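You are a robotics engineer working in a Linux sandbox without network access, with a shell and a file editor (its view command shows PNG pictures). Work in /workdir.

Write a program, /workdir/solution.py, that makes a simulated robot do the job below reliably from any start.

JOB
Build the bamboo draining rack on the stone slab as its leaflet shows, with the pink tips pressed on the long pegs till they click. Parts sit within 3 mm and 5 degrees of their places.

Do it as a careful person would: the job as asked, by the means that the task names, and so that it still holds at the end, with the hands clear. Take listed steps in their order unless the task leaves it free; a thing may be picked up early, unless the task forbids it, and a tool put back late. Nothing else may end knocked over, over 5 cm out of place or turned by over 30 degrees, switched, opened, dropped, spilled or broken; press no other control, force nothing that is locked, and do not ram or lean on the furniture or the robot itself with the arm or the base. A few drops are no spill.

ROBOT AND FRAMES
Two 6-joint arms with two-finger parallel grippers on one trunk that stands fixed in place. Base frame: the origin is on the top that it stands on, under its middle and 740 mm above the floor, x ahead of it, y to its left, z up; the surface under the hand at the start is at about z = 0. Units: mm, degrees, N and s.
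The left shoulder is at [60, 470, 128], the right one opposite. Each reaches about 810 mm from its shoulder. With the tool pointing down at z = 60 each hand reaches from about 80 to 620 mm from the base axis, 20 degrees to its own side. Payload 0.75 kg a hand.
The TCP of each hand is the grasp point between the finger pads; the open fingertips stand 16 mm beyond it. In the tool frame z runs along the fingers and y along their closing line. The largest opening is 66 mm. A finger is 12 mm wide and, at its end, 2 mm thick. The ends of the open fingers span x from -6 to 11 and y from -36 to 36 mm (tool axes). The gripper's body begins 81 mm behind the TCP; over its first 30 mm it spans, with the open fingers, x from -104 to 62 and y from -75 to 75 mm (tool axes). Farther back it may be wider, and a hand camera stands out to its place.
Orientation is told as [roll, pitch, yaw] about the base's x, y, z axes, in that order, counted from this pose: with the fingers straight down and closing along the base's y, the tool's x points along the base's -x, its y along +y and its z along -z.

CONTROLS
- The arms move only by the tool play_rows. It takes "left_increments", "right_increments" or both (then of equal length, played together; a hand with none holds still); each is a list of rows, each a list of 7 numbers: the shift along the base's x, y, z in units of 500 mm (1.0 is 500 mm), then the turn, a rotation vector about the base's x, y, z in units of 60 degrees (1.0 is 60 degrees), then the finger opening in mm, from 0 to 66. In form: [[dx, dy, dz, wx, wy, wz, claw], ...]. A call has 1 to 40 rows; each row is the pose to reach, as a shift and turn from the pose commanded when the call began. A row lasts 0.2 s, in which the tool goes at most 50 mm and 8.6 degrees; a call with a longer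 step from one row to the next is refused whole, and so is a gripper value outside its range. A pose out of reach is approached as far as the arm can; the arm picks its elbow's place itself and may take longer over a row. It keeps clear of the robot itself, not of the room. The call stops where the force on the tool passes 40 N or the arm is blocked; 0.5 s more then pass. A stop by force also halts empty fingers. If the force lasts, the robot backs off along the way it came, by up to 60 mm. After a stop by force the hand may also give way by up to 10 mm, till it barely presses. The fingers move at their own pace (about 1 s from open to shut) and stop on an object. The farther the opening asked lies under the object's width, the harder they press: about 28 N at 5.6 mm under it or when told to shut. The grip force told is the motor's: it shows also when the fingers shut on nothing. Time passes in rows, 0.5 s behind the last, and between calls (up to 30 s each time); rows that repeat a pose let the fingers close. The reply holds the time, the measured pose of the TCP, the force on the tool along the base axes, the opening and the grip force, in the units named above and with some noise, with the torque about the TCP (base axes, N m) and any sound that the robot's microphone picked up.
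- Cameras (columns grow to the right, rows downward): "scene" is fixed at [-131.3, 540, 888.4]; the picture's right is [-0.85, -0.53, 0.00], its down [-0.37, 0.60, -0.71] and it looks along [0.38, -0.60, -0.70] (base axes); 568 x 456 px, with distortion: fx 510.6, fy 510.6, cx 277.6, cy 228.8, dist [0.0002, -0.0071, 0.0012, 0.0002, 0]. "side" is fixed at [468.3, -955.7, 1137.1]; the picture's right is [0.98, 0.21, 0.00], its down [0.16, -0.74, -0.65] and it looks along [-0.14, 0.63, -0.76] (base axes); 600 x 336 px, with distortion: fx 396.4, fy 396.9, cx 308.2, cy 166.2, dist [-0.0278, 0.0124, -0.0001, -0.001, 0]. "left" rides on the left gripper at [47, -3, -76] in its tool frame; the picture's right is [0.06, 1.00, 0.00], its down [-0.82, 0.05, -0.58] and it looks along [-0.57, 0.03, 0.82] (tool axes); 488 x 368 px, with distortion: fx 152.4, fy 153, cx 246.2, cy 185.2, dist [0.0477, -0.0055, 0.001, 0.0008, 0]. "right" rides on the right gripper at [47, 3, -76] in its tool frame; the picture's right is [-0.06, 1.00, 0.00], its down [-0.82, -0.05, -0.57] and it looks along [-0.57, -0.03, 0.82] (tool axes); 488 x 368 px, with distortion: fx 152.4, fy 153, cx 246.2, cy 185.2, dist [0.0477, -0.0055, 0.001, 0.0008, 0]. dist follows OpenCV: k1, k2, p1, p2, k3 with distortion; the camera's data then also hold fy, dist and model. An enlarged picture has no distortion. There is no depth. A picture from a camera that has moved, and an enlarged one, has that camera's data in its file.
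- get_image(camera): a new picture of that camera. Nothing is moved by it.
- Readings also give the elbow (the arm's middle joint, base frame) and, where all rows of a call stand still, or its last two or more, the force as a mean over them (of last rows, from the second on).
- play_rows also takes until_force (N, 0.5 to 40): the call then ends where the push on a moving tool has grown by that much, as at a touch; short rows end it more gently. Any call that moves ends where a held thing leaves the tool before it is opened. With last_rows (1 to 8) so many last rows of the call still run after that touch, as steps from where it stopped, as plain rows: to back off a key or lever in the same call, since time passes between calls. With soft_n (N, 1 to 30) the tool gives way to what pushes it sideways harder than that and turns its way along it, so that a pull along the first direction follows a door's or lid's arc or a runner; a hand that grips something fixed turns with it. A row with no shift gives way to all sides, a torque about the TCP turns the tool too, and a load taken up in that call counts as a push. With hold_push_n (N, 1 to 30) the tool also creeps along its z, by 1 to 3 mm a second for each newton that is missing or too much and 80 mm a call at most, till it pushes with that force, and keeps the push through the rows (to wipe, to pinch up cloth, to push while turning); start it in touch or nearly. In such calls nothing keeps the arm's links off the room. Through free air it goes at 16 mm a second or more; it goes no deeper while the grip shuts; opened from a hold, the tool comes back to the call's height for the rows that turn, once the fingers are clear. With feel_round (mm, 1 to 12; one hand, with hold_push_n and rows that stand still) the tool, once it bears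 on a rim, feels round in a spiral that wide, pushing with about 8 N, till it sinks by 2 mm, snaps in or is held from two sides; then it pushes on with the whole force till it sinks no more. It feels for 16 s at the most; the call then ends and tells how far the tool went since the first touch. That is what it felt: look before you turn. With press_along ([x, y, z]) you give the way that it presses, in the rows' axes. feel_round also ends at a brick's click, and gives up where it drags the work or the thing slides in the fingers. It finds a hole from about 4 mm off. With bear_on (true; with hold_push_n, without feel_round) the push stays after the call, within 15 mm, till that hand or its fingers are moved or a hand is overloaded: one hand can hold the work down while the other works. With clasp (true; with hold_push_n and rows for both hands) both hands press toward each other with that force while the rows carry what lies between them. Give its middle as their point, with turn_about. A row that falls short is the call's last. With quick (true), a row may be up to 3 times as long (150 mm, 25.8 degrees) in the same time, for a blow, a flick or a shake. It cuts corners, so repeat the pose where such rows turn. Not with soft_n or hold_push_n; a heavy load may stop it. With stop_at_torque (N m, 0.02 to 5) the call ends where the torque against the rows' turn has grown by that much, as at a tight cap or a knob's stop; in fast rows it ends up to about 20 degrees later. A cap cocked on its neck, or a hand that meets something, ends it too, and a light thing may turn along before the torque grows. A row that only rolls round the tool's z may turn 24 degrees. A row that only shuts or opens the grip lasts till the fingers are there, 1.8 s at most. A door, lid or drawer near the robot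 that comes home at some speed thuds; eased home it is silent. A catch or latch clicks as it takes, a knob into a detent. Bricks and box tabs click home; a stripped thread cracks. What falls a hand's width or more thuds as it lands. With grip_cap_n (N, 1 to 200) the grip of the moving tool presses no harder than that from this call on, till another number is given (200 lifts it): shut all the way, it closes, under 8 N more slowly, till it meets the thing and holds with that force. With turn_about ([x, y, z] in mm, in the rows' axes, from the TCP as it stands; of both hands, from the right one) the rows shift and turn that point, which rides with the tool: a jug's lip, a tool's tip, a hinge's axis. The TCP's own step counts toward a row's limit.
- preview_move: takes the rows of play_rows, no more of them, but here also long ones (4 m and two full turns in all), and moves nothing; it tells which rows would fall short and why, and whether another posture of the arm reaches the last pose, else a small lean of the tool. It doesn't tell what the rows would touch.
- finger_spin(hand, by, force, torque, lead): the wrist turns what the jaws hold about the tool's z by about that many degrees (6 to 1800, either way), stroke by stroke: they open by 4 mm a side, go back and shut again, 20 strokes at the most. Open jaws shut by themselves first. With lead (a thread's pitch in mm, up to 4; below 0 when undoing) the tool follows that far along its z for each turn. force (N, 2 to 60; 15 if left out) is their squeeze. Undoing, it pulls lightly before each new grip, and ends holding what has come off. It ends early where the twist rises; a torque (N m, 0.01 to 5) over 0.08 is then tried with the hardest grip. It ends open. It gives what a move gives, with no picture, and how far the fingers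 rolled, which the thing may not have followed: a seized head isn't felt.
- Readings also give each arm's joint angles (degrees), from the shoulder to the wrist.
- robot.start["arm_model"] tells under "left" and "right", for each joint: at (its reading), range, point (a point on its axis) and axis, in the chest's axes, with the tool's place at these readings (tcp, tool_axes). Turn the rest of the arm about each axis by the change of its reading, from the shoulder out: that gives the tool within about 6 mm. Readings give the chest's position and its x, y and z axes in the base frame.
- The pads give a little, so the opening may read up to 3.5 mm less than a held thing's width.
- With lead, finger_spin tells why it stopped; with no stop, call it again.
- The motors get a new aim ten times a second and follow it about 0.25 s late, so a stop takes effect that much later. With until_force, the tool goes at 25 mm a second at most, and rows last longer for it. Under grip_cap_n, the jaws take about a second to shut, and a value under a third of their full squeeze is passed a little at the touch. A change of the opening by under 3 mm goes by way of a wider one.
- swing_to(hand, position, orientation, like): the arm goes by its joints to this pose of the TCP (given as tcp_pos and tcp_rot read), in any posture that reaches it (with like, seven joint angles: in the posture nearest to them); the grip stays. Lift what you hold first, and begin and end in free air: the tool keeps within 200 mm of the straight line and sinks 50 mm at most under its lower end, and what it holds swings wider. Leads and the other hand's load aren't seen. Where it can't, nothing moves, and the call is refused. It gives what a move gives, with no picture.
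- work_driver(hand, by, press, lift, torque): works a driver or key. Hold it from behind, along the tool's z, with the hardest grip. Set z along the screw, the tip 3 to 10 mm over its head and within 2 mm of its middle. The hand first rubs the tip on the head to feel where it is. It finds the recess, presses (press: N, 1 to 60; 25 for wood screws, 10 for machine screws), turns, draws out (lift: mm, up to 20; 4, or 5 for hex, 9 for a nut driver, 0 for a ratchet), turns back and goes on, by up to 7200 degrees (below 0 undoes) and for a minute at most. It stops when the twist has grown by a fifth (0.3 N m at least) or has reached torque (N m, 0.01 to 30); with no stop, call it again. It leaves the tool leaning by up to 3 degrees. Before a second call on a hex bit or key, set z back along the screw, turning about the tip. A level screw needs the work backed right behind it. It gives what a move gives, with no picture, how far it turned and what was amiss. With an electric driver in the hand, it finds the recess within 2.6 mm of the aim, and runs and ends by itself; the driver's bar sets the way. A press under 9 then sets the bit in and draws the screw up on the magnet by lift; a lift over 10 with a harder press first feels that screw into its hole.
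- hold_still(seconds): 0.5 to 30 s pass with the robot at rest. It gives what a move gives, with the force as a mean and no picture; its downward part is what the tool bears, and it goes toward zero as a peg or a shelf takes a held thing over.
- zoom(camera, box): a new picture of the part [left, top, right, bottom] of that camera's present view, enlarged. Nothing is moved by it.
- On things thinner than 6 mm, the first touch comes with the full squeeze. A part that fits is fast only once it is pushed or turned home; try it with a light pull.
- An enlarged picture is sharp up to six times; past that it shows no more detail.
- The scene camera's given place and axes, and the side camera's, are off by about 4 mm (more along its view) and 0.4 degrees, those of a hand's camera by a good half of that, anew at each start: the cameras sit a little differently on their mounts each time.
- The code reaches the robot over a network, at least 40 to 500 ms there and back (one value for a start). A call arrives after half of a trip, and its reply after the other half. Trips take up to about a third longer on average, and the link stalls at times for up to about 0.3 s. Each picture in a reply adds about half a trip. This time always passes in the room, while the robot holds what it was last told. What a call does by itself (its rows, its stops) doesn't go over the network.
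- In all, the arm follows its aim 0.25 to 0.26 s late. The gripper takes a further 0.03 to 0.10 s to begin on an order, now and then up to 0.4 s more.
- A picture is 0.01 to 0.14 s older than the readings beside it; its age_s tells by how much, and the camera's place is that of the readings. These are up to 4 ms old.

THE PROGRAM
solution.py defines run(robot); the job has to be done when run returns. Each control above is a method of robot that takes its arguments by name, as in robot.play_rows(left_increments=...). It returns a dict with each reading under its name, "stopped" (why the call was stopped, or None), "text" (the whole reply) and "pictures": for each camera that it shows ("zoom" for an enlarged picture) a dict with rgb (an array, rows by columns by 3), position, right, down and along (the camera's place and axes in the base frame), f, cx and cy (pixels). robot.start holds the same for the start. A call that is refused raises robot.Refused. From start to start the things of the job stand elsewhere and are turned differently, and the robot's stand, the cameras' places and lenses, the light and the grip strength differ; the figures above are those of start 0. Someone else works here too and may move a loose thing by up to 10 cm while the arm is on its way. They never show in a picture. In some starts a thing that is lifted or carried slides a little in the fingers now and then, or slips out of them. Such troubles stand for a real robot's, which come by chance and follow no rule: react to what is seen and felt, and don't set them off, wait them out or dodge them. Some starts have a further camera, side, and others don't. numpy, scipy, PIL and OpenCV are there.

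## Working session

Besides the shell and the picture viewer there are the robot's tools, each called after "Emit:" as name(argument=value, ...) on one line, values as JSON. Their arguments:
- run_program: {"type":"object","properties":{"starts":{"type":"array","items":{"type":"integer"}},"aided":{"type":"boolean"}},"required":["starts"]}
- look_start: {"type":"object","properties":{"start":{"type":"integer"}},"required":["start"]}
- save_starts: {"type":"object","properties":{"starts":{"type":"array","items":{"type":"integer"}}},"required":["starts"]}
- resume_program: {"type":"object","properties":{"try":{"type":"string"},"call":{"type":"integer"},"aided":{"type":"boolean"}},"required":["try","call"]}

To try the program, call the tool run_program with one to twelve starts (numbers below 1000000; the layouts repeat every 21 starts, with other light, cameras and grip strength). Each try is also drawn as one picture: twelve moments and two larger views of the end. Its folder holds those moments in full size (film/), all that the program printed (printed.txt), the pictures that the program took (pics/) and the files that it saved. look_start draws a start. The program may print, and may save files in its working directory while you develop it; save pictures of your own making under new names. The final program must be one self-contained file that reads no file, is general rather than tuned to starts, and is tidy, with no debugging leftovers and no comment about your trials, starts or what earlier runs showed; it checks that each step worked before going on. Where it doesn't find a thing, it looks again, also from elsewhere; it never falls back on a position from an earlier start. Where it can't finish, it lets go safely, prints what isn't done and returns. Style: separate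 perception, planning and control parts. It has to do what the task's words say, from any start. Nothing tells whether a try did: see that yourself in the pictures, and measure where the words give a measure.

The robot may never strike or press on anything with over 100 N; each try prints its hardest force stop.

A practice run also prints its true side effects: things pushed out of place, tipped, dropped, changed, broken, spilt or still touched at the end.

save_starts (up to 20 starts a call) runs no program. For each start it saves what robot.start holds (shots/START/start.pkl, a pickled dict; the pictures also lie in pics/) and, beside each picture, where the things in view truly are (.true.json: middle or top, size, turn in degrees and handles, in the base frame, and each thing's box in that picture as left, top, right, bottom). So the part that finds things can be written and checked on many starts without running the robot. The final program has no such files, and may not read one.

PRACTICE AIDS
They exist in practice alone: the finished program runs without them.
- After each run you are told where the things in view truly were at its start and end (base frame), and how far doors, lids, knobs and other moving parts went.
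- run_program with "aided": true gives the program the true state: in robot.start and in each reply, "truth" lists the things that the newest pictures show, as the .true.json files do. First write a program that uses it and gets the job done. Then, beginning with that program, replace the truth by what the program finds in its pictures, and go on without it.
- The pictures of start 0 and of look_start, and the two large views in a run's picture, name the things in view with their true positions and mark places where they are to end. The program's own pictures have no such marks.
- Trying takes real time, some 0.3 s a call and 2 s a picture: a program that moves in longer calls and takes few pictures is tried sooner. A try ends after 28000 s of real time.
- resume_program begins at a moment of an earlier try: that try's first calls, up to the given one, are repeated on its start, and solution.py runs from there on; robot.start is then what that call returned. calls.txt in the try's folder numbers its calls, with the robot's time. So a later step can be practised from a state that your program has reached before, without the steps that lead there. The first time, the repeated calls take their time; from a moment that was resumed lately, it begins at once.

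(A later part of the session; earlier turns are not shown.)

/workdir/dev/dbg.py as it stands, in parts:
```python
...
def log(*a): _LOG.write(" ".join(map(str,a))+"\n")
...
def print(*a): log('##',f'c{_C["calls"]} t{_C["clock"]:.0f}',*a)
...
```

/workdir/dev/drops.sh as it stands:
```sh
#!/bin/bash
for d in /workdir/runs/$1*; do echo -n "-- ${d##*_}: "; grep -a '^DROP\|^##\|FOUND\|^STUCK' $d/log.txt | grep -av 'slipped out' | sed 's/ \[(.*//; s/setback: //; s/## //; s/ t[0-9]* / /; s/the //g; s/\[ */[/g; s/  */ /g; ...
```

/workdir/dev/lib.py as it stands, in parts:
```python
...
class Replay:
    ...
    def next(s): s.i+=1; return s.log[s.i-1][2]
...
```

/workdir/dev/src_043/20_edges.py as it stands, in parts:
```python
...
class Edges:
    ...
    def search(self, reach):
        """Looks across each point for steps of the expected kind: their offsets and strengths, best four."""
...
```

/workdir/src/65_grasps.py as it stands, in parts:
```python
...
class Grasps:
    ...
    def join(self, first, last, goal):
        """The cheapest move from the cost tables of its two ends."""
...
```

```bash
cd /workdir && cat > dev/slides.py <<'EOF'
import re,sys,glob,numpy as np
n={}
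for f in sorted(glob.glob('runs/0[2-9]*/log.txt')):
    if f[5:8]<sys.argv[1]: continue
    L=open(f).read().split('\n')
    for i,l in enumerate(L):
        m=re.match(r'\s+SIGHT(\d) (.*) ([\d.]+) slid \[(.*)\]',l)
        if not m: continue
        v=np.array(m.group(4).split(),float); k=(m.group(1),m.group(2)); n.setdefault(k,[]).append(float(m.group(3)))
        if np.linalg.norm(v[:3])>3.2 or abs(v[4])>2.5:
            nxt=next((x for x in L[i+1:i+40] if re.search('inserted|setback',x)),'')
            prev=[x.split()[-1] if False else ' '.join(x.split()[1:2]) for x in L[i-1:i]]
            e=re.search(r'inserted (\w+).*F(\[.*?\]) err(\[.*?\])',nxt)
            print(f[5:-8],prev[0],'S'+m.group(1),m.group(2),m.group(3),np.round(v,1).tolist(),'->',(e.group(1),np.round(np.array(e.group(3)[1:-1].split(),float)[:3],1).tolist()) if e else nxt[12:70])
for k,v in sorted(n.items()): print(k,len(v),np.round(np.percentile(v,[2,10,50]),2))
EOF
python3 dev/slides.py 030
```

```text
030_start0 372 S3 long peg 1.00 [6.6, 0.1, -3.6, -0.1, -1.3, -0.3] -> ('True', [-0.3, 0.3, 0.1])
030_start4 373 S3 long peg 0.89 [2.5, 0.2, -3.1, 0.2, -0.3, -0.0] -> ('True', [-0.5, -0.1, -0.5])
030_start7 320 S3 long peg 0.85 [2.2, -0.0, -2.6, -0.0, -0.3, 0.0] -> ('True', [0.9, -0.1, 0.7])
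032_start51 116 S3 rail 0.96 [-0.8, 0.1, -0.3, 0.0, 2.7, -0.0] -> ('True', [0.5, -0.0, -0.0])
032_start54 292 S3 plate 0.70 [3.6, 0.1, -3.9, -0.1, -19.8, -0.0] ->  setback: the plate has slid in the fingers
032_start54 351 S3 long peg 0.91 [2.8, 0.2, -4.2, -0.0, -0.2, 0.0] -> ('True', [-1.3, -0.7, -1.1])
032_start57 330 S3 plate 0.96 [0.0, 0.1, -3.7, 0.0, -0.4, -0.0] -> ('True', [-0.5, -0.8, 0.1])
032_start58 639 S3 short peg 0.88 [-0.2, -0.1, -0.8, -0.0, 2.6, -0.0] -> ('True', [-0.1, -0.0, -0.6])
034_start69 359 S3 plate 0.99 [-0.1, -0.0, -7.2, -0.4, 0.0, -0.2] -> ('True', [0.6, 1.0, -0.6])
034_start69 884 S3 cup 0.57 [-0.1, 0.2, 1.2, 1.0, -2.9, 0.0] -> ('True', [0.5, 0.4, -0.2])
034_start70 90 S3 rail 0.88 [-0.7, 0.1, -1.5, 0.1, 4.6, -0.1] -> setback: the rail has slid in the fingers
034_start73 641 S3 tip 0.88 [-1.9, -0.0, 3.1, -0.1, -7.3, 0.2] -> 6 setback: the tip has slid in the fingers
038_start10 741 S4 tip 0.64 [-1.6, -0.1, 2.8, 0.1, -0.8, -0.0] -> ('True', [1.8, -0.5, -0.2])
038_start10 810 S2 short peg 0.87 [2.2, 0.0, -3.4, -0.1, -1.4, 0.0] -> ('True', [0.3, 0.3, -0.0])
038_start76 88 S4 rail 0.98 [-1.7, 0.1, -1.0, 0.6, 3.3, -0.2] -> ('True', [-0.3, -1.3, -0.1])
042_start21 261 S4 plate 0.92 [0.6, -0.0, -6.9, -0.2, 0.4, -0.1] -> ('True', [0.0, 0.4, 0.2])
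042_start21 395 S3 long peg 0.78 [-4.3, 0.0, 5.4, -0.5, -6.9, -0.0] -> ('False', [-9.7, 2.4, 22.7])
042_start21 658 S3 short peg 0.63 [15.6, 0.1, 1.7, -1.0, -25.8, 0.0] -> ('False', [-0.7, 0.5, 17.8])
042_start21 664 S4 short peg 1.00 [-2.3, -0.2, 8.5, 0.6, 11.3, -0.3] -> 8 setback: the short peg has slid in the fingers
042_start21 714 S3 short peg 0.59 [-1.6, -0.0, 1.1, 0.2, -4.4, -0.0] -> ('False', [-4.9, -4.4, 1.5])
042_start21 720 S4 short peg 0.97 [1.1, 0.0, -1.2, -0.5, 6.9, 0.1] -> 2 setback: the short peg has slid in the fingers
042_start22 346 S3 long peg 0.49 [0.3, 0.0, 7.7, -0.1, -5.6, 0.0] -> ('False', [-4.3, 0.4, 16.9])
042_start22 352 S4 long peg 0.90 [-3.4, 0.1, 3.2, 0.2, 0.2, -0.1] -> ('True', [0.6, -0.0, -1.2])
042_start22 604 S3 short peg 0.68 [0.6, -0.0, 1.2, -0.5, 5.2, 0.1] -> ('False', [6.7, 1.4, 0.3])
042_start22 633 S4 short peg 0.98 [4.1, -0.3, 10.3, 0.6, -7.6, -0.1] -> 4 setback: the short peg has slid in the fingers
042_start22 652 S3 short peg 0.87 [5.5, 0.0, 6.0, -0.6, -6.9, 0.2] -> ('False', [8.3, 1.8, 20.6])
042_start22 735 S3 short peg 0.35 [32.7, -0.4, 9.8, 0.1, -6.8, -0.5] -> ('False', [20.4, 0.3, 13.3])
042_start22 742 S4 short peg 0.77 [-20.8, -0.0, 1.1, -0.1, 0.3, -0.6] -> 0 setback: the short peg has slid in the fingers
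042_start22 766 S4 short peg 0.93 [-0.4, -0.1, 13.4, -0.3, -3.0, 0.1] -> 3 setback: the short peg has slid in the fingers
042_start22 818 S3 short peg 0.62 [6.9, -0.0, 7.7, -0.0, -1.5, -0.0] -> ('True', [-4.8, 2.3, 7.8])
042_start22 849 S3 short peg 0.91 [3.4, -0.0, 7.5, -0.1, -5.6, 0.1] -> ('False', [5.4, 2.8, 22.3])
042_start22 855 S4 short peg 0.94 [2.1, 0.1, -2.9, -0.1, -7.3, -0.1] -> 6 setback: the short peg has slid in the fingers
042_start22 876 S3 short peg 0.66 [2.3, -0.1, 5.7, 0.1, -4.1, -0.0] -> ('False', [-0.0, 7.6, 19.8])
042_start22 945 S3 short peg 1.00 [4.8, 0.1, 7.8, -0.1, -1.0, 0.1] -> ('False', [4.8, -0.1, 21.8])
042_start22 951 S4 short peg 0.81 [4.4, -0.1, -0.8, 0.1, -12.6, 0.1] -> 2 setback: the short peg has slid in the fingers
042_start23 352 S3 long peg 0.60 [6.9, -0.0, 3.6, -0.4, -2.7, -0.0] -> ('False', [9.7, 0.0, 23.9])
042_start23 645 S3 short peg 0.73 [8.8, -0.0, 6.6, -0.5, -3.3, 0.1] -> ('False', [17.2, 3.7, 24.5])
042_start23 651 S4 short peg 0.99 [1.7, -0.0, -2.2, 0.4, -9.6, -0.2] -> 9 setback: the short peg has slid in the fingers
042_start23 730 S3 short peg 0.58 [-1.3, -0.1, 2.8, 0.3, -6.8, -0.1] -> ('False', [-9.0, -1.7, 3.8])
042_start23 736 S4 short peg 0.92 [0.5, -0.0, -2.3, -0.8, 9.2, 0.1] -> 2 setback: the short peg has slid in the fingers
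042_start23 754 S3 short peg 0.68 [-2.2, -0.1, 0.9, 0.2, -3.6, -0.0] -> ('False', [-6.6, -1.1, 2.0])
042_start23 761 S4 short peg 0.92 [1.5, 0.0, 0.1, -0.4, 5.9, -0.0] -> 9 setback: the short peg has slid in the fingers
042_start23 801 S2 short peg 0.52 [2.2, 0.1, 5.3, -0.2, -6.0, 0.0] -> ('True', [-1.8, -0.9, -2.0])
042_start31 141 S4 bar 0.98 [-0.1, 0.2, -5.5, 0.3, 0.2, -0.2] -> ('True', [0.6, -0.2, -0.1])
042_start31 320 S3 long peg 0.74 [-1.4, 0.0, 6.9, -0.5, -5.5, 0.1] -> ('False', [-3.3, -1.8, 22.1])
042_start31 401 S3 long peg 0.69 [-0.2, -0.0, -2.9, 0.3, -4.9, -0.1] -> ('False', [-8.5, -1.2, -1.6])
042_start31 407 S4 long peg 0.91 [-0.4, 0.0, -0.1, -0.8, 7.0, 0.2] ->  setback: the long peg has slid in the fingers
042_start31 702 S3 short peg 0.40 [-1.4, -0.0, 2.0, 0.1, -8.0, -0.0] -> ('False', [-10.2, -2.2, 3.1])
042_start31 708 S4 short peg 0.96 [0.9, -0.2, -2.2, -0.8, 10.1, -0.1] -> 0 setback: the short peg has slid in the fingers
042_start31 726 S3 short peg 0.68 [-3.7, 0.1, 4.4, 1.2, -2.0, -0.1] -> ('False', [-6.4, -0.6, 5.8])
042_start31 761 S2 short peg 0.88 [2.3, 0.0, -0.8, -0.1, -3.4, 0.0] -> ('True', [5.4, -0.1, -1.8])
042_start31 768 S3 short peg 0.78 [1.7, 0.0, -0.8, 0.1, 2.8, -0.0] -> ('True', [5.4, -0.1, -1.8])
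042_start31 799 S3 short peg 0.65 [13.2, 0.0, 1.9, -0.0, -3.5, 0.0] -> ('False', [11.1, -1.9, 9.5])
042_start31 805 S4 short peg 0.90 [-4.5, 0.1, 5.2, 0.2, 2.6, 0.0] -> ('True', [-1.3, -0.1, -0.8])
042_start89 257 S4 plate 0.97 [3.0, -0.0, -11.6, 0.3, -17.2, -0.0] ->  setback: the plate has slid in the fingers
042_start89 263 S4 plate 0.87 [4.1, -0.1, -2.1, -0.1, -14.2, 0.1] ->  setback: the plate has slid in the fingers
042_start89 339 S4 long peg 0.85 [6.0, 0.2, -6.5, -0.0, -1.8, -0.1] -> ('False', [4.4, 4.0, 18.8])
042_start89 353 S3 long peg 0.68 [3.4, -0.0, 5.0, -0.1, -1.1, 0.0] -> ('False', [4.4, 4.0, 18.8])
042_start89 389 S4 long peg 0.78 [5.1, 0.1, -6.3, -0.1, -0.8, -0.1] -> ('True', [-1.7, -0.4, -1.2])
042_start89 540 S4 tip 0.66 [-0.2, -0.0, 8.5, 0.0, -2.7, -0.0] -> 1 setback: the tip has slid in the fingers
042_start89 664 S4 tip 0.46 [-5.5, 0.0, 11.6, 0.5, -8.7, -0.9] -> 7 setback: the tip has slid in the fingers
042_start94 341 S3 long peg 0.80 [7.4, -0.0, 4.8, -0.1, -2.8, -0.0] -> ('False', [6.7, 3.3, 23.1])
042_start94 734 S3 short peg 0.72 [-13.6, -0.1, -13.3, -0.3, 13.5, -0.1] -> ('False', [16.1, 2.1, -4.8])
042_start94 785 S3 short peg 0.42 [-3.3, -0.0, 3.2, 0.4, -4.7, -0.0] -> ('False', [-8.2, 0.7, 4.5])
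042_start94 792 S4 short peg 0.27 [-0.6, -0.0, 1.2, -0.1, 3.0, -0.1] -> 8 setback: the short peg can't be made out in the hand
042_start94 798 S4 short peg 0.93 [3.7, -0.0, -4.3, -0.4, 3.0, -0.0] -> 4 setback: the short peg has slid in the fingers
042_start94 804 S4 short peg 0.34 [2.8, 0.0, -2.3, 0.8, 7.5, 0.1] -> 9 setback: the short peg has slid in the fingers
042_start94 841 S4 short peg 0.43 [-1.9, 0.0, -0.0, 0.2, -7.3, -0.0] -> 8 setback: the short peg has slid in the fingers
046_start24 744 S4 tip 1.00 [-0.4, -0.0, 1.1, -0.0, 3.8, 0.0] -> 
046_start25 359 S4 plate 0.94 [0.2, -0.1, -4.9, 0.2, -0.1, -0.1] -> ('True', [0.5, 1.0, 0.1])
046_start25 416 S4 long peg 0.92 [1.6, 0.0, -3.8, 0.0, -0.6, 0.0] -> ('True', [-2.5, 0.4, -1.9])
046_start25 445 S4 long peg 0.95 [2.8, 0.1, -3.1, 0.0, -1.0, -0.0] -> ('True', [-1.5, -0.3, -2.4])
046_start26 315 S4 plate 0.96 [-1.0, -0.1, -5.0, 0.2, -0.3, -0.0] -> ('True', [0.2, 0.1, -0.2])
046_start27 199 S2 bar 0.57 [0.7, -0.1, -1.1, 0.0, -4.6, 0.2] -> ('True', [-0.5, 0.4, -0.2])
046_start27 349 S4 plate 0.99 [-0.6, 0.2, -6.6, 0.0, -0.3, 0.1] -> ('True', [0.3, -0.5, -0.4])
046_start28 465 S4 long peg 0.82 [-0.4, 0.0, 5.6, 0.0, -7.2, 0.2] ->  setback: the long peg has slid in the fingers
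047_start106 634 S2 short peg 0.92 [3.0, 0.1, -1.2, -0.5, -2.0, 0.0] -> ('True', [-0.0, -0.2, -1.7])
047_start107 326 S4 long peg 0.83 [4.3, 0.2, -5.7, -0.1, -1.4, -0.0] -> ('True', [-0.4, -0.1, -2.4])
047_start107 601 S2 short peg 0.83 [2.2, 0.0, -2.6, -0.6, -2.0, 0.1] -> ('True', [-0.1, 0.2, -0.1])
047_start108 187 S4 rail 0.99 [0.4, 0.1, -0.4, 0.1, -3.5, -0.2] -> 
047_start110 635 S2 short peg 0.80 [2.4, 0.1, 5.4, -0.2, -4.0, 0.0] -> ('True', [2.9, -0.5, 3.2])
047_start110 665 S2 short peg 0.78 [3.6, 0.1, -2.4, -0.7, -2.3, 0.0] -> ('True', [-0.1, -0.3, -0.6])
047_start111 640 S2 short peg 0.86 [4.1, 0.2, 6.5, -0.4, -6.2, 0.0] -> ('True', [-10.7, -3.8, -2.5])
047_start111 734 S4 short peg 0.76 [3.2, 0.1, 1.6, -0.2, 4.4, 0.0] -> 8 setback: the short peg has slid in the fingers
047_start114 667 S2 short peg 0.86 [3.0, 0.1, 3.6, -0.9, -3.6, 0.0] -> ('True', [2.2, 1.1, 2.8])
047_start115 653 S2 short peg 0.87 [2.2, 0.1, 8.2, -0.2, -4.9, 0.0] -> ('True', [-4.1, -2.9, 0.9])
047_start116 192 S2 bar 0.66 [-0.7, 0.3, -2.2, -0.6, -3.4, -0.3] -> ('True', [0.1, 0.6, -0.2])
('2', 'bar') 235 [0.55 0.79 0.96]
('2', 'cup') 48 [0.5  0.61 0.68]
('2', 'long peg') 231 [0.47 0.58 0.81]
('2', 'plate') 57 [0.9  0.92 0.98]
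('2', 'rail') 118 [0.78 0.85 0.94]
('2', 'short peg') 239 [0.34 0.56 0.79]
('2', 'tip') 266 [0.48 0.71 0.88]
('3', 'bar') 125 [0.72 0.83 0.98]
('3', 'cup') 28 [0.4  0.44 0.67]
('3', 'long peg') 143 [0.44 0.66 0.85]
('3', 'plate') 58 [0.86 0.93 0.96]
('3', 'rail') 64 [0.77 0.81 0.92]
('3', 'short peg') 151 [0.24 0.64 0.93]
('3', 'tip') 156 [0.68 0.78 0.87]
('4', 'bar') 126 [0.66 0.82 0.98]
('4', 'cup') 30 [0.57 0.62 0.68]
('4', 'long peg') 131 [0.75 0.79 0.88]
('4', 'plate') 61 [0.87 0.93 0.96]
('4', 'rail') 63 [0.7  0.79 0.91]
('4', 'short peg') 161 [0.37 0.88 0.95]
('4', 'tip') 136 [0.38 0.64 0.88]
```

```bash
cd /workdir && cat dev/dbg.py | head -150
```

```text
import pickle,os,time,traceback,io
np.set_printoptions(precision=2,suppress=True,linewidth=170)
_LOG=open('log.txt','w',buffering=1); _N=[0]; _C={'calls':0,'clock':0,'truth':None,'B':None}
def log(*a): _LOG.write(" ".join(map(str,a))+"\n")
def tw(T): return to_twist(T)/spread(1,1)
def truth_of(things):
    out=[];pegs=[]
    for t in things:
        n=t['name'];c=t['centre'];y=t['yaw']*DEG
        kind={'drip slab':'slab','notched rail':'rail','cross bar':'bar','cup plate':'plate','chopstick cup':'cup','peg tip':'tip'}.get(n,n)
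        if kind not in SHAPES: continue
        if kind in('bar','plate'): y+=np.pi/2
        out.append([kind,flat(c[0],c[1],t['foot_top_z'][0],y)])
        if 'peg' in kind: pegs.append((c[0],c[1],y))
    if len(pegs)==8:
        m=np.mean(pegs,0); out.append(['holder',flat(m[0],m[1],0,m[2]+np.pi/2)])
    return out
_STD=('clock','left','right','chest')
class Count:
    def __init__(s,r): s.r=r; s.start=r.start; s.Refused=r.Refused
    def __getattr__(s,n):
        def f(**k):
            r=getattr(s.r,n)(**k); _C['calls']+=1; _C['clock']=r.get('clock',_C['clock'])
            if r.get('truth') and n!='play_rows': _C['truth']=r['truth']
            if n=='preview_move': _C['pv']=[v for k,v in r.items() if 'short' in k]
            if n in('play_rows','swing_to'):
                extra=[l for l in r['text'].split('\n') if l and (not l.startswith(_STD) or 'reach' in l or 'short' in l) and not l.startswith('stops so far')]
                if extra or r['stopped']: log('   !!',_C['calls'],r['stopped'],extra)
            return r
        return f
_obs=Eye.observe
def _observe(self,picture,things,*a,**k):
    if _C.get('quiet'): return _obs(self,picture,things)
    things=list(things); t=time.process_time(); r=_obs(self,picture,things,*a,**k); t=time.process_time()-t
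    _N[0]=_C['calls']; k=1.3
    im=cv2.resize(picture.rgb,None,fx=k,fy=k,interpolation=cv2.INTER_CUBIC)
    m=cv2.resize(picture.hidden,None,fx=k,fy=k,interpolation=cv2.INTER_NEAREST)>0
    im[m,2]=np.minimum(im[m,2].astype(int)+60,255)
    things=[x for x in things if x in self.belief.things]
    e=self.belief.edges(picture,self.node,things) if things else []
    if len(e):
        off,st=e.search(4); met=np.any((st>0)&(np.abs(off)<.4+2.2*e.noise[:,None]),1)
        for px,ok in zip(e.pixels,met): cv2.circle(im,tuple((((px+.5)*k-.5)*16).astype(int)),16,(0,255,0) if ok else (255,0,0),-1,cv2.LINE_AA,4)
    cv2.putText(im,str(_N[0]),(4,im.shape[0]-8),0,.6,(255,255,0))
    os.makedirs('ov',exist_ok=True); cv2.imwrite(f'ov/{_N[0]:03}.jpg',im[...,::-1])
    short={'long peg':'L','short peg':'S'}
    log(f'    look {_N[0]} {self.name[0]} f{picture.focal[0]:.0f} {t:.1f}s',' '.join(f'{short.get(x.kind,x.kind[:2])}{min(9,int(v*10))}' for x,v in r.items()))
    return r
Eye.observe=_observe
def _true_err(thing):
    if not _C['truth']: return ''
    c=carry(thing.pose(),thing.shape.middle); best=None
    for t in _C['truth']:
        if {'drip slab':'slab','notched rail':'rail','cross bar':'bar','cup plate':'plate','chopstick cup':'cup','peg tip':'tip'}.get(t['name'],t['name'])==thing.kind:
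            d=np.array(t['centre'][:2])-c[:2]
            if best is None or np.hypot(*d)<np.hypot(*best[0]): best=(d,t['foot_top_z'])
    return '' if best is None else f'true-belief {best[0]} z{best[1]}'
def _state():
    b=_C['B']; arm=b.busy
    if arm is None: return ''
    s=f'w{arm.width():.1f} F{np.round(arm.reply.get(arm.side+"_mean force",arm.reply[arm.side+"_wrist_force"]))}'
    if arm.held and _C.get('seat'): s+=f' err{tw(inverse(_C["seat"].pose())@arm.held.pose())}'
    else: s+=f' off{(arm.tool()[:3,3]-arm.tool_at(arm.aim)[:3,3])}'
    return s
def _wrap(cls,name,before=None,after=None):
    raw=cls.__dict__[name]; static=isinstance(raw,staticmethod); f=raw.__func__ if static else raw
    def g(*a,**k):
        if before: before(*a,**k)
        r=f(*a,**k)
        if after: after(r,*a,**k)
        return r
    setattr(cls,name,staticmethod(g) if static else g)
def _mv(m): return f'{m.arm.side} {m.thing.kind} at {m.thing.pose()[:3,3].round()} cost {m.cost:.1f} tilt {np.arccos(-m.grasp[2,2])/DEG:.0f} yaw {yaw_of(m.thing.pose()@m.grasp@pose(rotation=TOOL_DOWN))/DEG:.0f} spin {m.spin/DEG:.0f}'
_wrap(Planner,'pick_grasp',lambda s,m:_C.update(move=m))
_wrap(Builder,'pick',lambda s,a,t,g:(_C.update(seat=None),log(f'PICK c{_C["calls"]} t{_C["clock"]:.0f}',_mv(_C['move']),f'aside {carry(inverse(g),t.shape.middle)[1]:.0f} at {carry(g,FINGERTIP).round()} tool {(t.pose()@g)[2,:3]}')),lambda r,s,a,t,g:log('  held',tw(t.value@g),_state()))
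_wrap(Builder,'line_up',lambda s,a,seat:(_C.update(seat=seat),log(' INSERT',seat.frame[:3,3],f'stretch {a.chain.stretch(a.tool()):.2f}',_state())))
_wrap(Builder,'insert',None,lambda r,s,a,seat:log('  inserted',r,_state(),'tool',(a.held.pose()-seat.pose())[:3,3]@a.tool()[:3,:3]))
_wrap(Builder,'examine',None,lambda r,s,p:log(' EXAMINED',p.middle(),p.pose()[:3,2],p.doubtful))
_wrap(Builder,'release',None,lambda r,*a:log('  released'))
_wrap(Builder,'set_down',lambda s,a,f:log(' SETDOWN',f.frame[:3,3],yaw_of(f.frame)/DEG))
_wrap(Builder,'lower',None,lambda r,arm,g,a,b,p:log(f'   lower {b}',_state()))
_wrap(Builder,'feel_round',None,lambda r,*a:log('   feel',_state()))
_wrap(Arm,'glide',None,lambda r,*a,**k:log('   glide',_state(),'dq',(a[0].aim-a[0].linkage.q)/DEG))
def _played(r,arm,j):
    if _C.get('pressing'): log('   press',_state(),(arm.aim-arm.linkage.q)/DEG)
_wrap(Arm,'play',None,_played)
_wrap(Builder,'press',lambda *a:_C.update(pressing=1),lambda *a:_C.update(pressing=0))
_put=Belief.put
def _put2(self,node,parent,value,*a,**k):
    if parent is not None and node.parent is parent and isinstance(parent,Thing): log('  RESULT',node.kind,tw(inverse(value)@node.value),_true_err(node))
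    _put(self,node,parent,value,*a,**k)
Belief.put=_put2
class _P(pickle.Pickler):
    def persistent_id(s,o):
        if isinstance(o,Count): return ('robot',0)
        if isinstance(o,np.ndarray) and o.ndim==3 and o.size>3e5: return ('none',0)
        if isinstance(o,Shape): return ('shape',[k for k,v in SHAPES.items() if v is o][0])
        if isinstance(o,type) and globals().get(o.__name__) is o: return ('cls',o.__name__)
class _U(pickle.Unpickler):
    def persistent_load(s,p): return {'none':lambda:None,'robot':lambda:s.robot,'shape':lambda:SHAPES[p[1]],'cls':lambda:globals()[p[1]]}[p[0]]()
def checkpoint(b,*a):
    os.makedirs('ck',exist_ok=True)
    for e in [a.eye for a in b.arms]+b.eyes: e.wide.maps={}
    for arm in b.arms: arm.reply={k:v for k,v in arm.reply.items() if k!='pictures'}
    with open(f'ck/{_C["calls"]}.pkl','wb') as f: _P(f).dump(b)
    log(f'== checkpoint {_C["calls"]} {a[0]}')
def restore(robot,run,n):
    u=_U(open(f'/workdir/runs/{run}/ck/{n}.pkl','rb')); u.robot=robot; _C['calls']=n; return u.load()
_wrap(Builder,'advance',checkpoint)
_wrap(Scene,'merit',lambda *a:_C.update(quiet=1),lambda r,s,root,f,v,fl:_C.update(quiet=0) or log('   merit',root.kind,root.middle(),root.pose()[2,:3] if fl else '',r))
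_wrap(Builder,'seek',lambda s,t:log('SEEK',t.kind,t.pose()[:3,3],_truths(t.kind)),lambda r,s,t:log(' FOUND',t.middle(),t.pose()[2,:3],_truths(t.kind)))
def _surveyed(r,b):
    log('SURVEYED missing',b.scene.missing(COUNTS)); im=cv2.applyColorMap(np.clip(b.planner.terrain().grown[0],0,255).astype(np.uint8),cv2.COLORMAP_JET); cv2.imwrite('terrain.png',im[::-1,::-1])
_wrap(Builder,'survey',None,_surveyed)

_NAMES={'slab':'drip slab','rail':'notched rail','bar':'cross bar','plate':'cup plate','cup':'chopstick cup','tip':'peg tip','holder':'short peg'}
def _truths(kind): return [(t['centre'],t['yaw'],t['tilt']) for t in _C['truth'] or [] if t['name']==_NAMES.get(kind,kind)]
_print=print
def print(*a): log('##',f'c{_C["calls"]} t{_C["clock"]:.0f}',*a)
_wrap(Builder,'recover',lambda s,t:log('  recover',_state()))
_wrap(Arm,'reaches',None,lambda r,s,t:r or log('   BARRED',s.side,t[:3,3],_C.get('pv')))
_wrap(Builder,'sight_held',lambda s,a,*k:_C.update(was=a.held.value),lambda r,s,a,p,sl:log(f'   SIGHT{len(sl)} {a.held.kind} {r[0]:.2f} slid',tw(_C['was']@pose(inverse(_C['was'])[:3,3])@inverse(a.held.value@pose(inverse(_C['was'])[:3,3])))))
def summary(b): _print('open:',b.undone(),_C['calls'],round(_C['clock']))
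_sf=seats_for
def seats_for(kind,scene): return scene.__dict__.setdefault('seats',{}).setdefault(kind,_sf(kind,scene))
```

```bash
cd /workdir && cat > dev/entry.py <<'EOF'
import re,sys,glob,numpy as np
from collections import defaultdict
S=defaultdict(list)
def P(l):
    m=re.search(r'F\[(.*?)\] err\[(.*?)\]',l)
    return np.array(m.group(1).split(),float),np.array(m.group(2).split(),float)
for f in sorted(glob.glob('runs/0[2-9]*/log.txt')):
    if f[5:8]<sys.argv[1]: continue
    L=open(f).read().split('\n'); kind=None
    for i,l in enumerate(L):
        m=re.match(r'\s+SIGHT(\d) (.*) ([\d.]+) slid',l)
        if m: kind=m.group(2); c=L[i-1].split()[1]
        if l.startswith('   lower 0 ') and 'err' in L[i-1]:
            j=i-1
            while not L[j].startswith('   glide'): j-=1
            Fa,ea=P(L[j]); F,e=P(L[i-1])
            k=next((k for k in range(i,min(i+12,len(L))) if 'inserted' in L[k]),None)
            if k is None: continue
            F2,e2=P(L[k])
            ok='True' in L[k] and any('RESULT' in x for x in L[k:k+6]) and not any('setback' in x for x in L[k:k+6])
            S[kind].append((ok,Fa[2],F[2],np.hypot(*e[:2]),F2[2],np.hypot(*e2[:2]),i-j-1,f[5:-8]+':'+c,'True' in L[k]))
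for k,v in S.items():
    a=np.array([x[1:7] for x in v if x[0]])
    print(k,len(a),'ok: Falign,Fentry,side,Fend,sideend,n'); print('  50',np.percentile(a,50,0).round(1),' 95',np.percentile(a,95,0).round(1),' 99',np.percentile(a,99,0).round(1),' max',a.max(0).round(1))
    for x in v:
        if not x[0] or x[2]>6 or x[5]>4: print('    ',x[0],x[8],np.round(x[1:7],1).tolist(),x[7])
EOF
python3 dev/entry.py 030
```

```text
rail 118 ok: Falign,Fentry,side,Fend,sideend,n
  50 [-1.  -1.   0.6  2.   0.6  1. ]  95 [0.  0.  1.2 6.  1.1 2. ]  99 [-0.   1.   1.5  6.8  1.4  2. ]  max [0.  3.  1.7 7.  1.5 2. ]
bar 231 ok: Falign,Fentry,side,Fend,sideend,n
  50 [0.  0.  1.  2.  0.6 1. ]  95 [-0.   1.   2.   5.   1.2  2. ]  99 [1.  1.  2.3 6.7 1.6 2. ]  max [1.  2.  2.5 7.  1.7 2. ]
     False False [-1.0, -0.0, 0.4, 5.0, 3.0, 1.0] 030_start1:250
     False False [-1.0, 0.0, 2.4, 3.0, 1.5, 4.0] 038_start76:181
plate 56 ok: Falign,Fentry,side,Fend,sideend,n
  50 [-1.  -1.   0.6  2.   0.6  1. ]  95 [0.  0.  1.3 6.  1.2 1. ]  99 [0.  0.9 1.9 6.5 1.7 2. ]  max [0.  2.  2.  7.  1.7 2. ]
     False False [-1.0, -2.0, 0.1, 7.0, 1.0, 1.0] 032_start57:317
long peg 219 ok: Falign,Fentry,side,Fend,sideend,n
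  50 [0.  0.  1.1 1.  1.  1. ]  95 [1.  2.  2.2 5.  2.7 2. ]  99 [2.  2.  3.  6.  3.8 2. ]  max [2.  3.  4.7 9.  5.2 3. ]
     False False [2.0, 3.0, 3.9, 15.0, 10.0, 7.0] 042_start21:382
     False False [0.0, 4.0, 1.4, 7.0, 4.3, 2.0] 042_start22:337
     False False [0.0, -0.0, 1.4, 10.0, 9.7, 2.0] 042_start23:341
     False False [1.0, 6.0, 3.3, 11.0, 3.7, 5.0] 042_start31:309
     False False [-0.0, -0.0, 0.6, 3.0, 8.6, 1.0] 042_start31:393
     False False [1.0, -1.0, 1.0, 8.0, 6.0, 1.0] 042_start89:343
     True True [1.0, 2.0, 0.7, 9.0, 5.2, 3.0] 042_start89:455
     False False [-0.0, 1.0, 1.5, 13.0, 7.5, 2.0] 042_start94:330
     True True [-1.0, -0.0, 1.0, -1.0, 4.0, 1.0] 047_start109:361
     False False [-0.0, -0.0, 0.1, 12.0, 9.9, 1.0] 047_start111:326
tip 205 ok: Falign,Fentry,side,Fend,sideend,n
  50 [0.  1.  1.5 7.  1.  1. ]  95 [ 1.   4.   3.3 10.   2.3  2. ]  99 [ 2.   5.   4.  11.   3.3  6. ]  max [ 2.   6.   4.7 11.   3.9 10. ]
     False False [-1.0, -1.0, 2.7, 1.0, 6.6, 1.0] 042_start89:500
     False False [12.0, 13.0, 5.4, 27.0, 6.2, 2.0] 042_start89:520
     False False [-2.0, -0.0, 1.4, 16.0, 1.7, 1.0] 042_start89:977
short peg 205 ok: Falign,Fentry,side,Fend,sideend,n
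  50 [0.  0.  0.8 1.  0.7 1. ]  95 [1.  1.  1.8 5.  2.  2. ]  99 [1.  2.  2.2 6.  2.9 2. ]  max [8.  4.  3.3 6.  5.4 7. ]
     False True [-0.0, 0.0, 1.0, 0.0, 0.5, 1.0] 034_start73:779
     False True [-1.0, 1.0, 0.7, 4.0, 0.8, 1.0] 038_start10:714
     False False [0.0, 2.0, 4.1, 14.0, 0.9, 8.0] 042_start21:644
     False False [-2.0, -1.0, 0.5, 2.0, 6.6, 1.0] 042_start21:705
     False False [-1.0, -0.0, 1.0, 2.0, 6.9, 1.0] 042_start22:597
     False False [-1.0, 2.0, 2.1, 10.0, 9.4, 4.0] 042_start22:614
     False False [-1.0, 2.0, 0.6, 13.0, 8.5, 1.0] 042_start22:643
     False False [-0.0, 4.0, 1.8, 9.0, 20.4, 3.0] 042_start22:726
     False False [-0.0, 0.0, 1.4, 8.0, 6.5, 1.0] 042_start22:752
     True True [0.0, 0.0, 1.3, 1.0, 5.3, 1.0] 042_start22:810
     False False [-1.0, 4.0, 1.1, 12.0, 6.1, 1.0] 042_start22:841
     False False [0.0, 4.0, 2.5, 12.0, 7.6, 4.0] 042_start22:865
     False False [-0.0, 0.0, 1.0, 10.0, 9.5, 1.0] 042_start22:886
     False False [1.0, 3.0, 2.7, 11.0, 4.8, 2.0] 042_start22:935
     False False [-0.0, 1.0, 1.8, 15.0, 17.5, 2.0] 042_start23:637
     False False [1.0, -1.0, 0.4, 0.0, 9.2, 1.0] 042_start23:722
     False False [-1.0, 0.0, 0.4, 3.0, 6.7, 1.0] 042_start23:746
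     False True [0.0, -1.0, 0.5, -0.0, 1.8, 1.0] 042_start31:569
     False False [0.0, 0.0, 0.7, 2.0, 10.4, 1.0] 042_start31:693
     False False [1.0, -1.0, 1.1, 4.0, 6.4, 1.0] 042_start31:719
     True True [-1.0, 0.0, 0.2, 0.0, 5.4, 1.0] 042_start31:761
     False False [0.0, -0.0, 0.8, 8.0, 11.2, 2.0] 042_start31:791
     False True [-0.0, -1.0, 1.1, 1.0, 0.8, 1.0] 042_start94:597
     False False [1.0, 5.0, 4.1, 13.0, 16.2, 7.0] 042_start94:719
     False False [-0.0, -0.0, 1.4, 1.0, 8.2, 2.0] 042_start94:776
     False True [-0.0, -0.0, 0.4, 0.0, 2.3, 1.0] 046_start25:758
     False True [13.0, 11.0, 2.7, 12.0, 11.4, 6.0] 047_start111:640
     False False [2.0, 4.0, 3.6, 15.0, 7.9, 1.0] 047_start111:717
     False True [2.0, 4.0, 1.9, 9.0, 2.0, 2.0] 047_start111:744
     False True [-2.0, -0.0, 0.4, 0.0, 1.1, 1.0] 047_start115:524
     False True [11.0, 10.0, 3.5, 12.0, 5.0, 2.0] 047_start115:653
cup 47 ok: Falign,Fentry,side,Fend,sideend,n
  50 [-1.  -1.   0.9  2.   0.7  1. ]  95 [-0.   0.   1.7  5.   1.8  1. ]  99 [-0.  -0.   2.2  5.   2.5  1. ]  max [-0.   0.   2.5  5.   2.7  1. ]
```

```bash
cd /workdir && n=$(grep -n "look 524 " runs/047_start115/log.txt | head -1 | cut -d: -f1); sed -n "$((n-4)),$((n+24))p" runs/047_start115/log.txt | cut -c1-170; echo; n=$(grep -n "look 326 " runs/047_start111/log.txt | head -1| cut -d: -f1); sed -n "$((n-5)),$((n+30))p" runs/047_start111/log.txt | cut -c1-170; bash dev/drops.sh 047 70
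```

```text
    look 520 r f152 0.2s ra8 ho4 S9 S9 S9 cu8
    look 520 r f462 0.0s ra9 ho9 S9 S8
   SIGHT4 short peg 0.96 slid [ 0.19 -0.05 -1.32 -0.28  0.26 -0.  ]
 INSERT [61.5 22.   6. ] stretch 0.60 w10.7 F[1. 0. 1.] err[-0.52 -3.59 41.14 -0.38 -0.25 -0.24]
    look 524 r f152 0.1s ra9 ra8 pl9 ba8 ba7 ba7 ba9 ho6 L8 S7 S9 S9 S9 cu9
    look 524 r f465 0.0s ra8 ho8 S9 S9 S8
   SIGHT2 short peg 0.82 slid [ 0.11  0.02 -0.22  0.13 -0.46 -0.  ]
   glide w10.7 F[ 1.  1. -0.] err[ 0.49 -1.42 24.72 -0.11 -0.11 -0.17] dq [ 0.08 -0.08  0.23 -0.06  0.01 -0.06]
    look 526 r f462 0.0s ra9 ho9 S9 S9 S8
   glide w10.7 F[-1. -1. -2.] err[-0.85 -0.3  22.75  0.02  0.26 -0.03] dq [-0.02 -0.08  0.13  0.24 -0.2  -0.16]
   lower 16.0 w10.7 F[ 0.  1. -0.] err[ 0.35  0.05 16.02 -0.06 -0.15 -0.1 ]
   lower 0 w10.7 F[1. 0. 0.] err[-0.81  0.72 -1.05  0.17  0.22 -0.03]
  inserted True w10.7 F[1. 0. 0.] err[-0.81  0.72 -1.05  0.17  0.22 -0.03] tool [0.81 0.71 1.05]
  released
    look 534 r f315 0.1s ra8 pl9 ho6 S9 S8 S9 S8
  RESULT short peg [-0.89  0.76 -0.71  0.09  0.38  0.07] true-belief [-2.32 -1.98] z[6.0, 86.0]
  recover w31.8 F[ 0.  1. -1.] off[-1.81 -1.04 -4.3 ]
## c534 t881 setback: no arm can bring a tip to its place
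== checkpoint 535 tip
    look 538 r f152 0.1s ra9 ra9 pl9 ho9 S9 cu4 ti8
    look 542 r f152 0.1s ho2 S9 ti9
   merit tip [ 202.5  -500.51    9.25] [-0.  0.  1.] [0.93 0.87]
   merit tip [ 203.74 -500.54    8.5 ] [-1.  0. -0.] [0.28 0.68]
   merit tip [ 202.52 -500.52    8.5 ] [-1.  0.  0.] [0.27 0.57]
   merit tip [ 202.63 -499.28    8.5 ] [-1.  0. -0.] [0.38 0.55]
   merit tip [ 202.49 -499.19    8.5 ] [-1. -0. -0.] [0.42 0.54]
   merit tip [ 202.22 -499.33    8.5 ] [-1.  0. -0.] [0.25 0.61]
   merit tip [ 203.4  -500.78    8.5 ] [-1. -0.  0.] [0.22 0.53]
   merit tip [ 201.4  -502.39    8.5 ] [-1. -0. -0.] [0.32 0.58]

  held [-1.02 -0.    0.38  0.   -0.12  0.01] w10.6 F[-1. -0. -1.] off[-2.07 -0.37 -1.59]
    look 322 r f152 0.1s sl7 ra5 ra9 ba5 ba6 ba9 L8
    look 322 r f463 0.1s sl2 ra9 ba6 ba9 ba9 L9
   SIGHT4 long peg 0.90 slid [ 2.03  0.22 -2.41 -0.16 -0.62  0.03]
 INSERT [-135.   50.   20.] stretch 0.93 w10.6 F[-1. -2.  0.] err[ 1.28  0.84 49.26  0.23 -0.72  0.24]
    look 326 r f152 0.1s sl9 ra6 ra9 ba8 ba9 ba6 L7
    look 326 r f463 0.1s sl9 ra9 ra9 ba9 ba9 L8
   SIGHT2 long peg 0.82 slid [ 0.15  0.01 -0.11  0.02  0.06 -0.  ]
   glide w10.6 F[-0. -2. -1.] err[-1.16 -1.12 28.59 -0.09  0.25 -0.06] dq [ 0.07 -0.    0.16  0.02 -0.42  0.  ]
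    look 328 r f462 0.1s sl9 ra9 ba9 ba9 L9
   glide w10.6 F[1. 3. 1.] err[ 0.96 -1.13 28.6  -0.06 -0.22 -0.14] dq [ 0.07  0.1   0.21  0.12 -0.11 -0.08]
   glide w10.6 F[-2. -2. -2.] err[-1.82 -0.76 24.54  0.    0.32  0.  ] dq [ 0.08  0.08 -0.45 -0.1   0.07  0.09]
   glide w10.6 F[ 1. -1. -0.] err[ 0.68 -1.35 28.2  -0.18 -0.14 -0.06] dq [ 0.03  0.04  0.24  0.21 -0.18 -0.03]
   lower 20.0 w10.6 F[ 0. -0. -0.] err[ 0.11  0.08 21.    0.13 -0.17 -0.08]
   lower 0 w10.6 F[-0. -0. 13.] err[ 8.65  3.55 21.23  0.77 -2.69 -0.06]
   feel w10.6 F[ 0.  1. 12.] err[ 9.09  3.86 19.74  0.85 -2.25 -0.12]
  inserted False w10.6 F[ 0.  1. 12.] err[ 9.09  3.86 19.74  0.85 -2.25 -0.12] tool [-14.52   1.52 -16.56]
   glide w10.6 F[0. 1. 0.] err[11.32  2.14 30.09  0.53 -2.54 -0.23] dq [-0.01 -0.16  0.59  0.42 -0.22 -0.13]
  recover w10.6 F[0. 1. 0.] err[11.32  2.14 30.09  0.53 -2.54 -0.23]
## c336 t616 setback: the long peg doesn't go in
== checkpoint 337 long peg
    look 342 r f152 0.0s sl6 ra9 ra9 ba7 ba6 ba9 L4
    look 342 r f466 0.1s sl0 ra9 ba9 ba9 ba9 L9
    look 342 r f152 0.0s L8
    look 342 r f466 0.0s L9
   SIGHT4 long peg 0.88 slid [ 0.68  0.08  2.28  0.3  -2.44 -0.15]
 INSERT [-135.   50.   20.] stretch 0.91 w10.6 F[-0. -2. -3.] err[-1.76 -1.54 36.12  0.18  0.66  0.27]
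    look 346 r f152 0.0s sl9 ra9 ra8 ba9 ba9 L7
    look 346 r f463 0.1s sl6 ra9 ra9 ba9 ba9 L9
   SIGHT2 long peg 0.86 slid [ 0.14 -0.   -0.36 -0.05 -0.03  0.01]
   glide w10.6 F[ 0.  0. -0.] err[-0.99 -0.16 24.31  0.1   0.39 -0.22] dq [ 0.05 -0.28 -0.18 -0.04  0.07 -0.18]
    look 348 r f463 0.1s sl6 ra9 ra9 ba9 ba9 L9
   glide w10.6 F[3. 4. 0.] err[ 1.61 -1.42 24.95 -0.18 -0.16 -0.08] dq [ 0.04 -0.2   0.03  0.18  0.35 -0.02]
   glide w10.6 F[ 1. -0. -1.] err[-0.21 -0.82 28.03 -0.04  0.08 -0.13] dq [ 0.05 -0.04  0.38  0.08 -0.41 -0.12]
   lower 20.0 w10.6 F[2. 3. 1.] err[ 0.68 -0.14 20.46 -0.   -0.11  0.08]
   lower 0 w10.6 F[-2. -1. -0.] err[-2.59  0.42  1.63  0.02  0.19  0.04]
-- start105: 
-- start106: 
-- start107: 
-- start108: FOUND [151 -260 24] [0. -1. 0.01]|c136 rail gone|FOUND [370 -258 155 ]

-- start109: 
-- start110: 
-- start111: c336 long peg doesn't go in|c660 short peg gone|FOUND [299 -129 45] [-

-- start112: 
-- start113: c205 left  row 11  held thing left tool; commanded|FOUND [112 208 10 ]

-- start114: c111 right  row 9  held thing left tool; commanded|FOUND [470 -134 12 

-- start115: 2 NOARM|c665 right arm fell short of its aim|c702 short peg gone|FOUND

-- start116: c87 right  row 11  held thing left tool; commanded|FOUND [474 -136 12 
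```

```bash
cd /workdir && cat > dev/merits.py <<'EOF'
import re,sys,glob,numpy as np
from collections import defaultdict
S=defaultdict(list)
for f in sorted(glob.glob('runs/0[2-9]*/log.txt')):
    if f[5:8]<sys.argv[1]: continue
    L=open(f).read().split('\n'); cur=[]
    for i,l in enumerate(L):
        if l.startswith('SEEK'):
            tr=eval(l[l.index(']')+1:])
            nx=next((x for x in L[i+1:] if x.startswith((' FOUND','SEEK'))),'')
            if nx.startswith(' FOUND'): tr=eval(nx.split(']',2)[2]) or tr
            cur=[np.array(t[0]) for t in tr]; last=None
        if l.startswith(' FOUND'): cur=[]
        m=re.match(r'\s+merit (.*?) \[(.*?)\] \[(.*?)\] \[(.*?)\]',l)
        if m and cur:
            p=np.array(m.group(2).split(),float); r=np.array(m.group(4).split(),float)
            d=min(np.linalg.norm(p-c) for c in cur)
            if last is not None and np.linalg.norm(p-last[0])<12 and L[i-1].lstrip().startswith('merit'):
                if r[0]+.5*r[1]>last[1][0]+.5*last[1][1]: last[1][:]=r
                continue
            last=(p,r); S[m.group(1),d<12].append((r,f[5:-8],round(d)))
for k,v in sorted(S.items()):
    print(k,len(v),' '.join(f'{r[0]:.2f}/{r[1]:.2f}' for r,_,d in sorted(v,key=lambda x:-x[0][0])[:45]))
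EOF
python3 dev/merits.py 034; grep -h setback runs/043_*/printed.txt runs/039_*/printed.txt | sed 's/[0-9.]\+/N/g' | cut -c1-70 | sort | uniq -c | sort -rn | head -20; grep -n "def agreement" -A28 src/55_find.py
```

```text
('bar', np.True_) 6 1.00/0.87 0.98/0.76 0.98/0.79 0.91/0.89 0.90/0.91 0.90/0.90
('long peg', np.False_) 10 0.74/0.65 0.71/0.31 0.70/0.08 0.58/0.07 0.54/0.26 0.52/0.36 0.40/0.30 0.35/-0.27 0.30/0.36 0.28/0.18
('long peg', np.True_) 15 1.00/0.75 1.00/0.76 1.00/0.85 1.00/0.80 0.98/0.89 0.96/0.81 0.95/0.77 0.94/0.67 0.93/0.73 0.93/0.27 0.92/0.59 0.90/0.55 0.89/0.81 0.70/0.65 0.31/0.24
('plate', np.True_) 3 0.97/0.80 0.94/0.86 0.89/0.80
('rail', np.True_) 6 0.97/0.81 0.97/0.87 0.93/0.75 0.93/0.73 0.92/0.74 0.91/0.57
('short peg', np.False_) 9 0.76/0.22 0.74/0.23 0.42/0.17 0.42/0.16 0.39/0.38 0.38/0.15 0.37/0.60 0.35/0.21 0.35/0.51
('short peg', np.True_) 21 1.00/0.73 1.00/0.41 1.00/0.69 1.00/0.69 1.00/0.82 0.99/0.84 0.96/0.82 0.96/0.61 0.96/0.72 0.96/0.71 0.96/0.71 0.92/0.47 0.92/0.50 0.91/0.71 0.87/0.70 0.68/0.78 0.54/-0.02 0.53/0.88 0.39/0.69 0.31/0.03 0.29/0.50
     14 setback: the tip isn't where it was
     11 setback: the right arm was stopped: stopped in row N (right hand): the
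      9 setback: the long peg isn't where it was
      9 setback: the bar has slid in the fingers
      9 setback: the bar doesn't go in
      7 setback: the right arm doesn't get to its aim
      6 setback: the rail isn't where it was
      4 setback: the left arm was stopped: stopped in row N (left hand): the h
      1 setback: too many setbacks with a tip; giving up
      1 setback: too many setbacks with a long peg; giving up
      1 setback: too many setbacks with a bar; giving up
      1 setback: the tip doesn't go in
      1 setback: the short peg has slipped out of the fingers
      1 setback: the right arm fell short of its aim
      1 setback: the bar isn't where it was
      1 setback: no arm can bring a tip to its place
      1 setback: no arm can bring a short peg to its place
      1 setback: no arm can bring a rail to its place
      1 setback: no arm can bring a plate to its place
      1 setback: no arm can bring a long peg to its place
109:    def agreement(self, things, thing):
110-        """The share of a thing's pixels that have its material, and how like its expected shading they are."""
111-        camera, picture = self.camera(), self.picture
112-        corners = self.pixels(carry(thing.pose(), box_points(thing.shape.low, thing.shape.high, 40)))[0]
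113-        low, high = np.clip(corners.min(0), 0, picture.size - 1), np.clip(corners.max(0), 0, picture.size - 1)
114-        step = max(1, np.sqrt(np.prod(high - low) / 5000))
115-        pixels = np.rint(np.mgrid[low[0]:high[0] + 0.1:step, low[1]:high[1] + 0.1:step].reshape(2, -1).T).astype(int)
116-        rays = picture.rays(pixels) @ camera[:3, :3].T
117-        _, owner, _, tones = trace([(other.shape, other.pose()) for other in things], camera[:3, 3], rays)
118-        own = (owner == things.index(thing)) & picture.shows(pixels)
119-        if own.sum() < 12:
120-            return None
121-        x, y = pixels[own].T
122-        expected, actual = (level - level.mean() for level in (tones[own, 0], picture.tones[y, x, 0]))
123-        return float(self.materials[thing.shape.material][y, x].mean()), float(unit(expected) @ unit(actual))
124-
125-
126-def known_mean(values, axis, default):
127-    """The mean of the values that aren't NaN, and their share."""
128-    known = np.isfinite(values)
129-    count = known.sum(axis)
130-    return np.where(count > 0, np.where(known, values, 0).sum(axis) / np.maximum(count, 1), default), known.mean(axis)
131-
132-
133-def fused(views, pick, height):
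134-    return known_mean(np.array([view.layer(pick(view), height) for view in views]), 0, np.nan)[0]
135-
136-
137-def peaks(scores, spots, least, apart, most=8):
```

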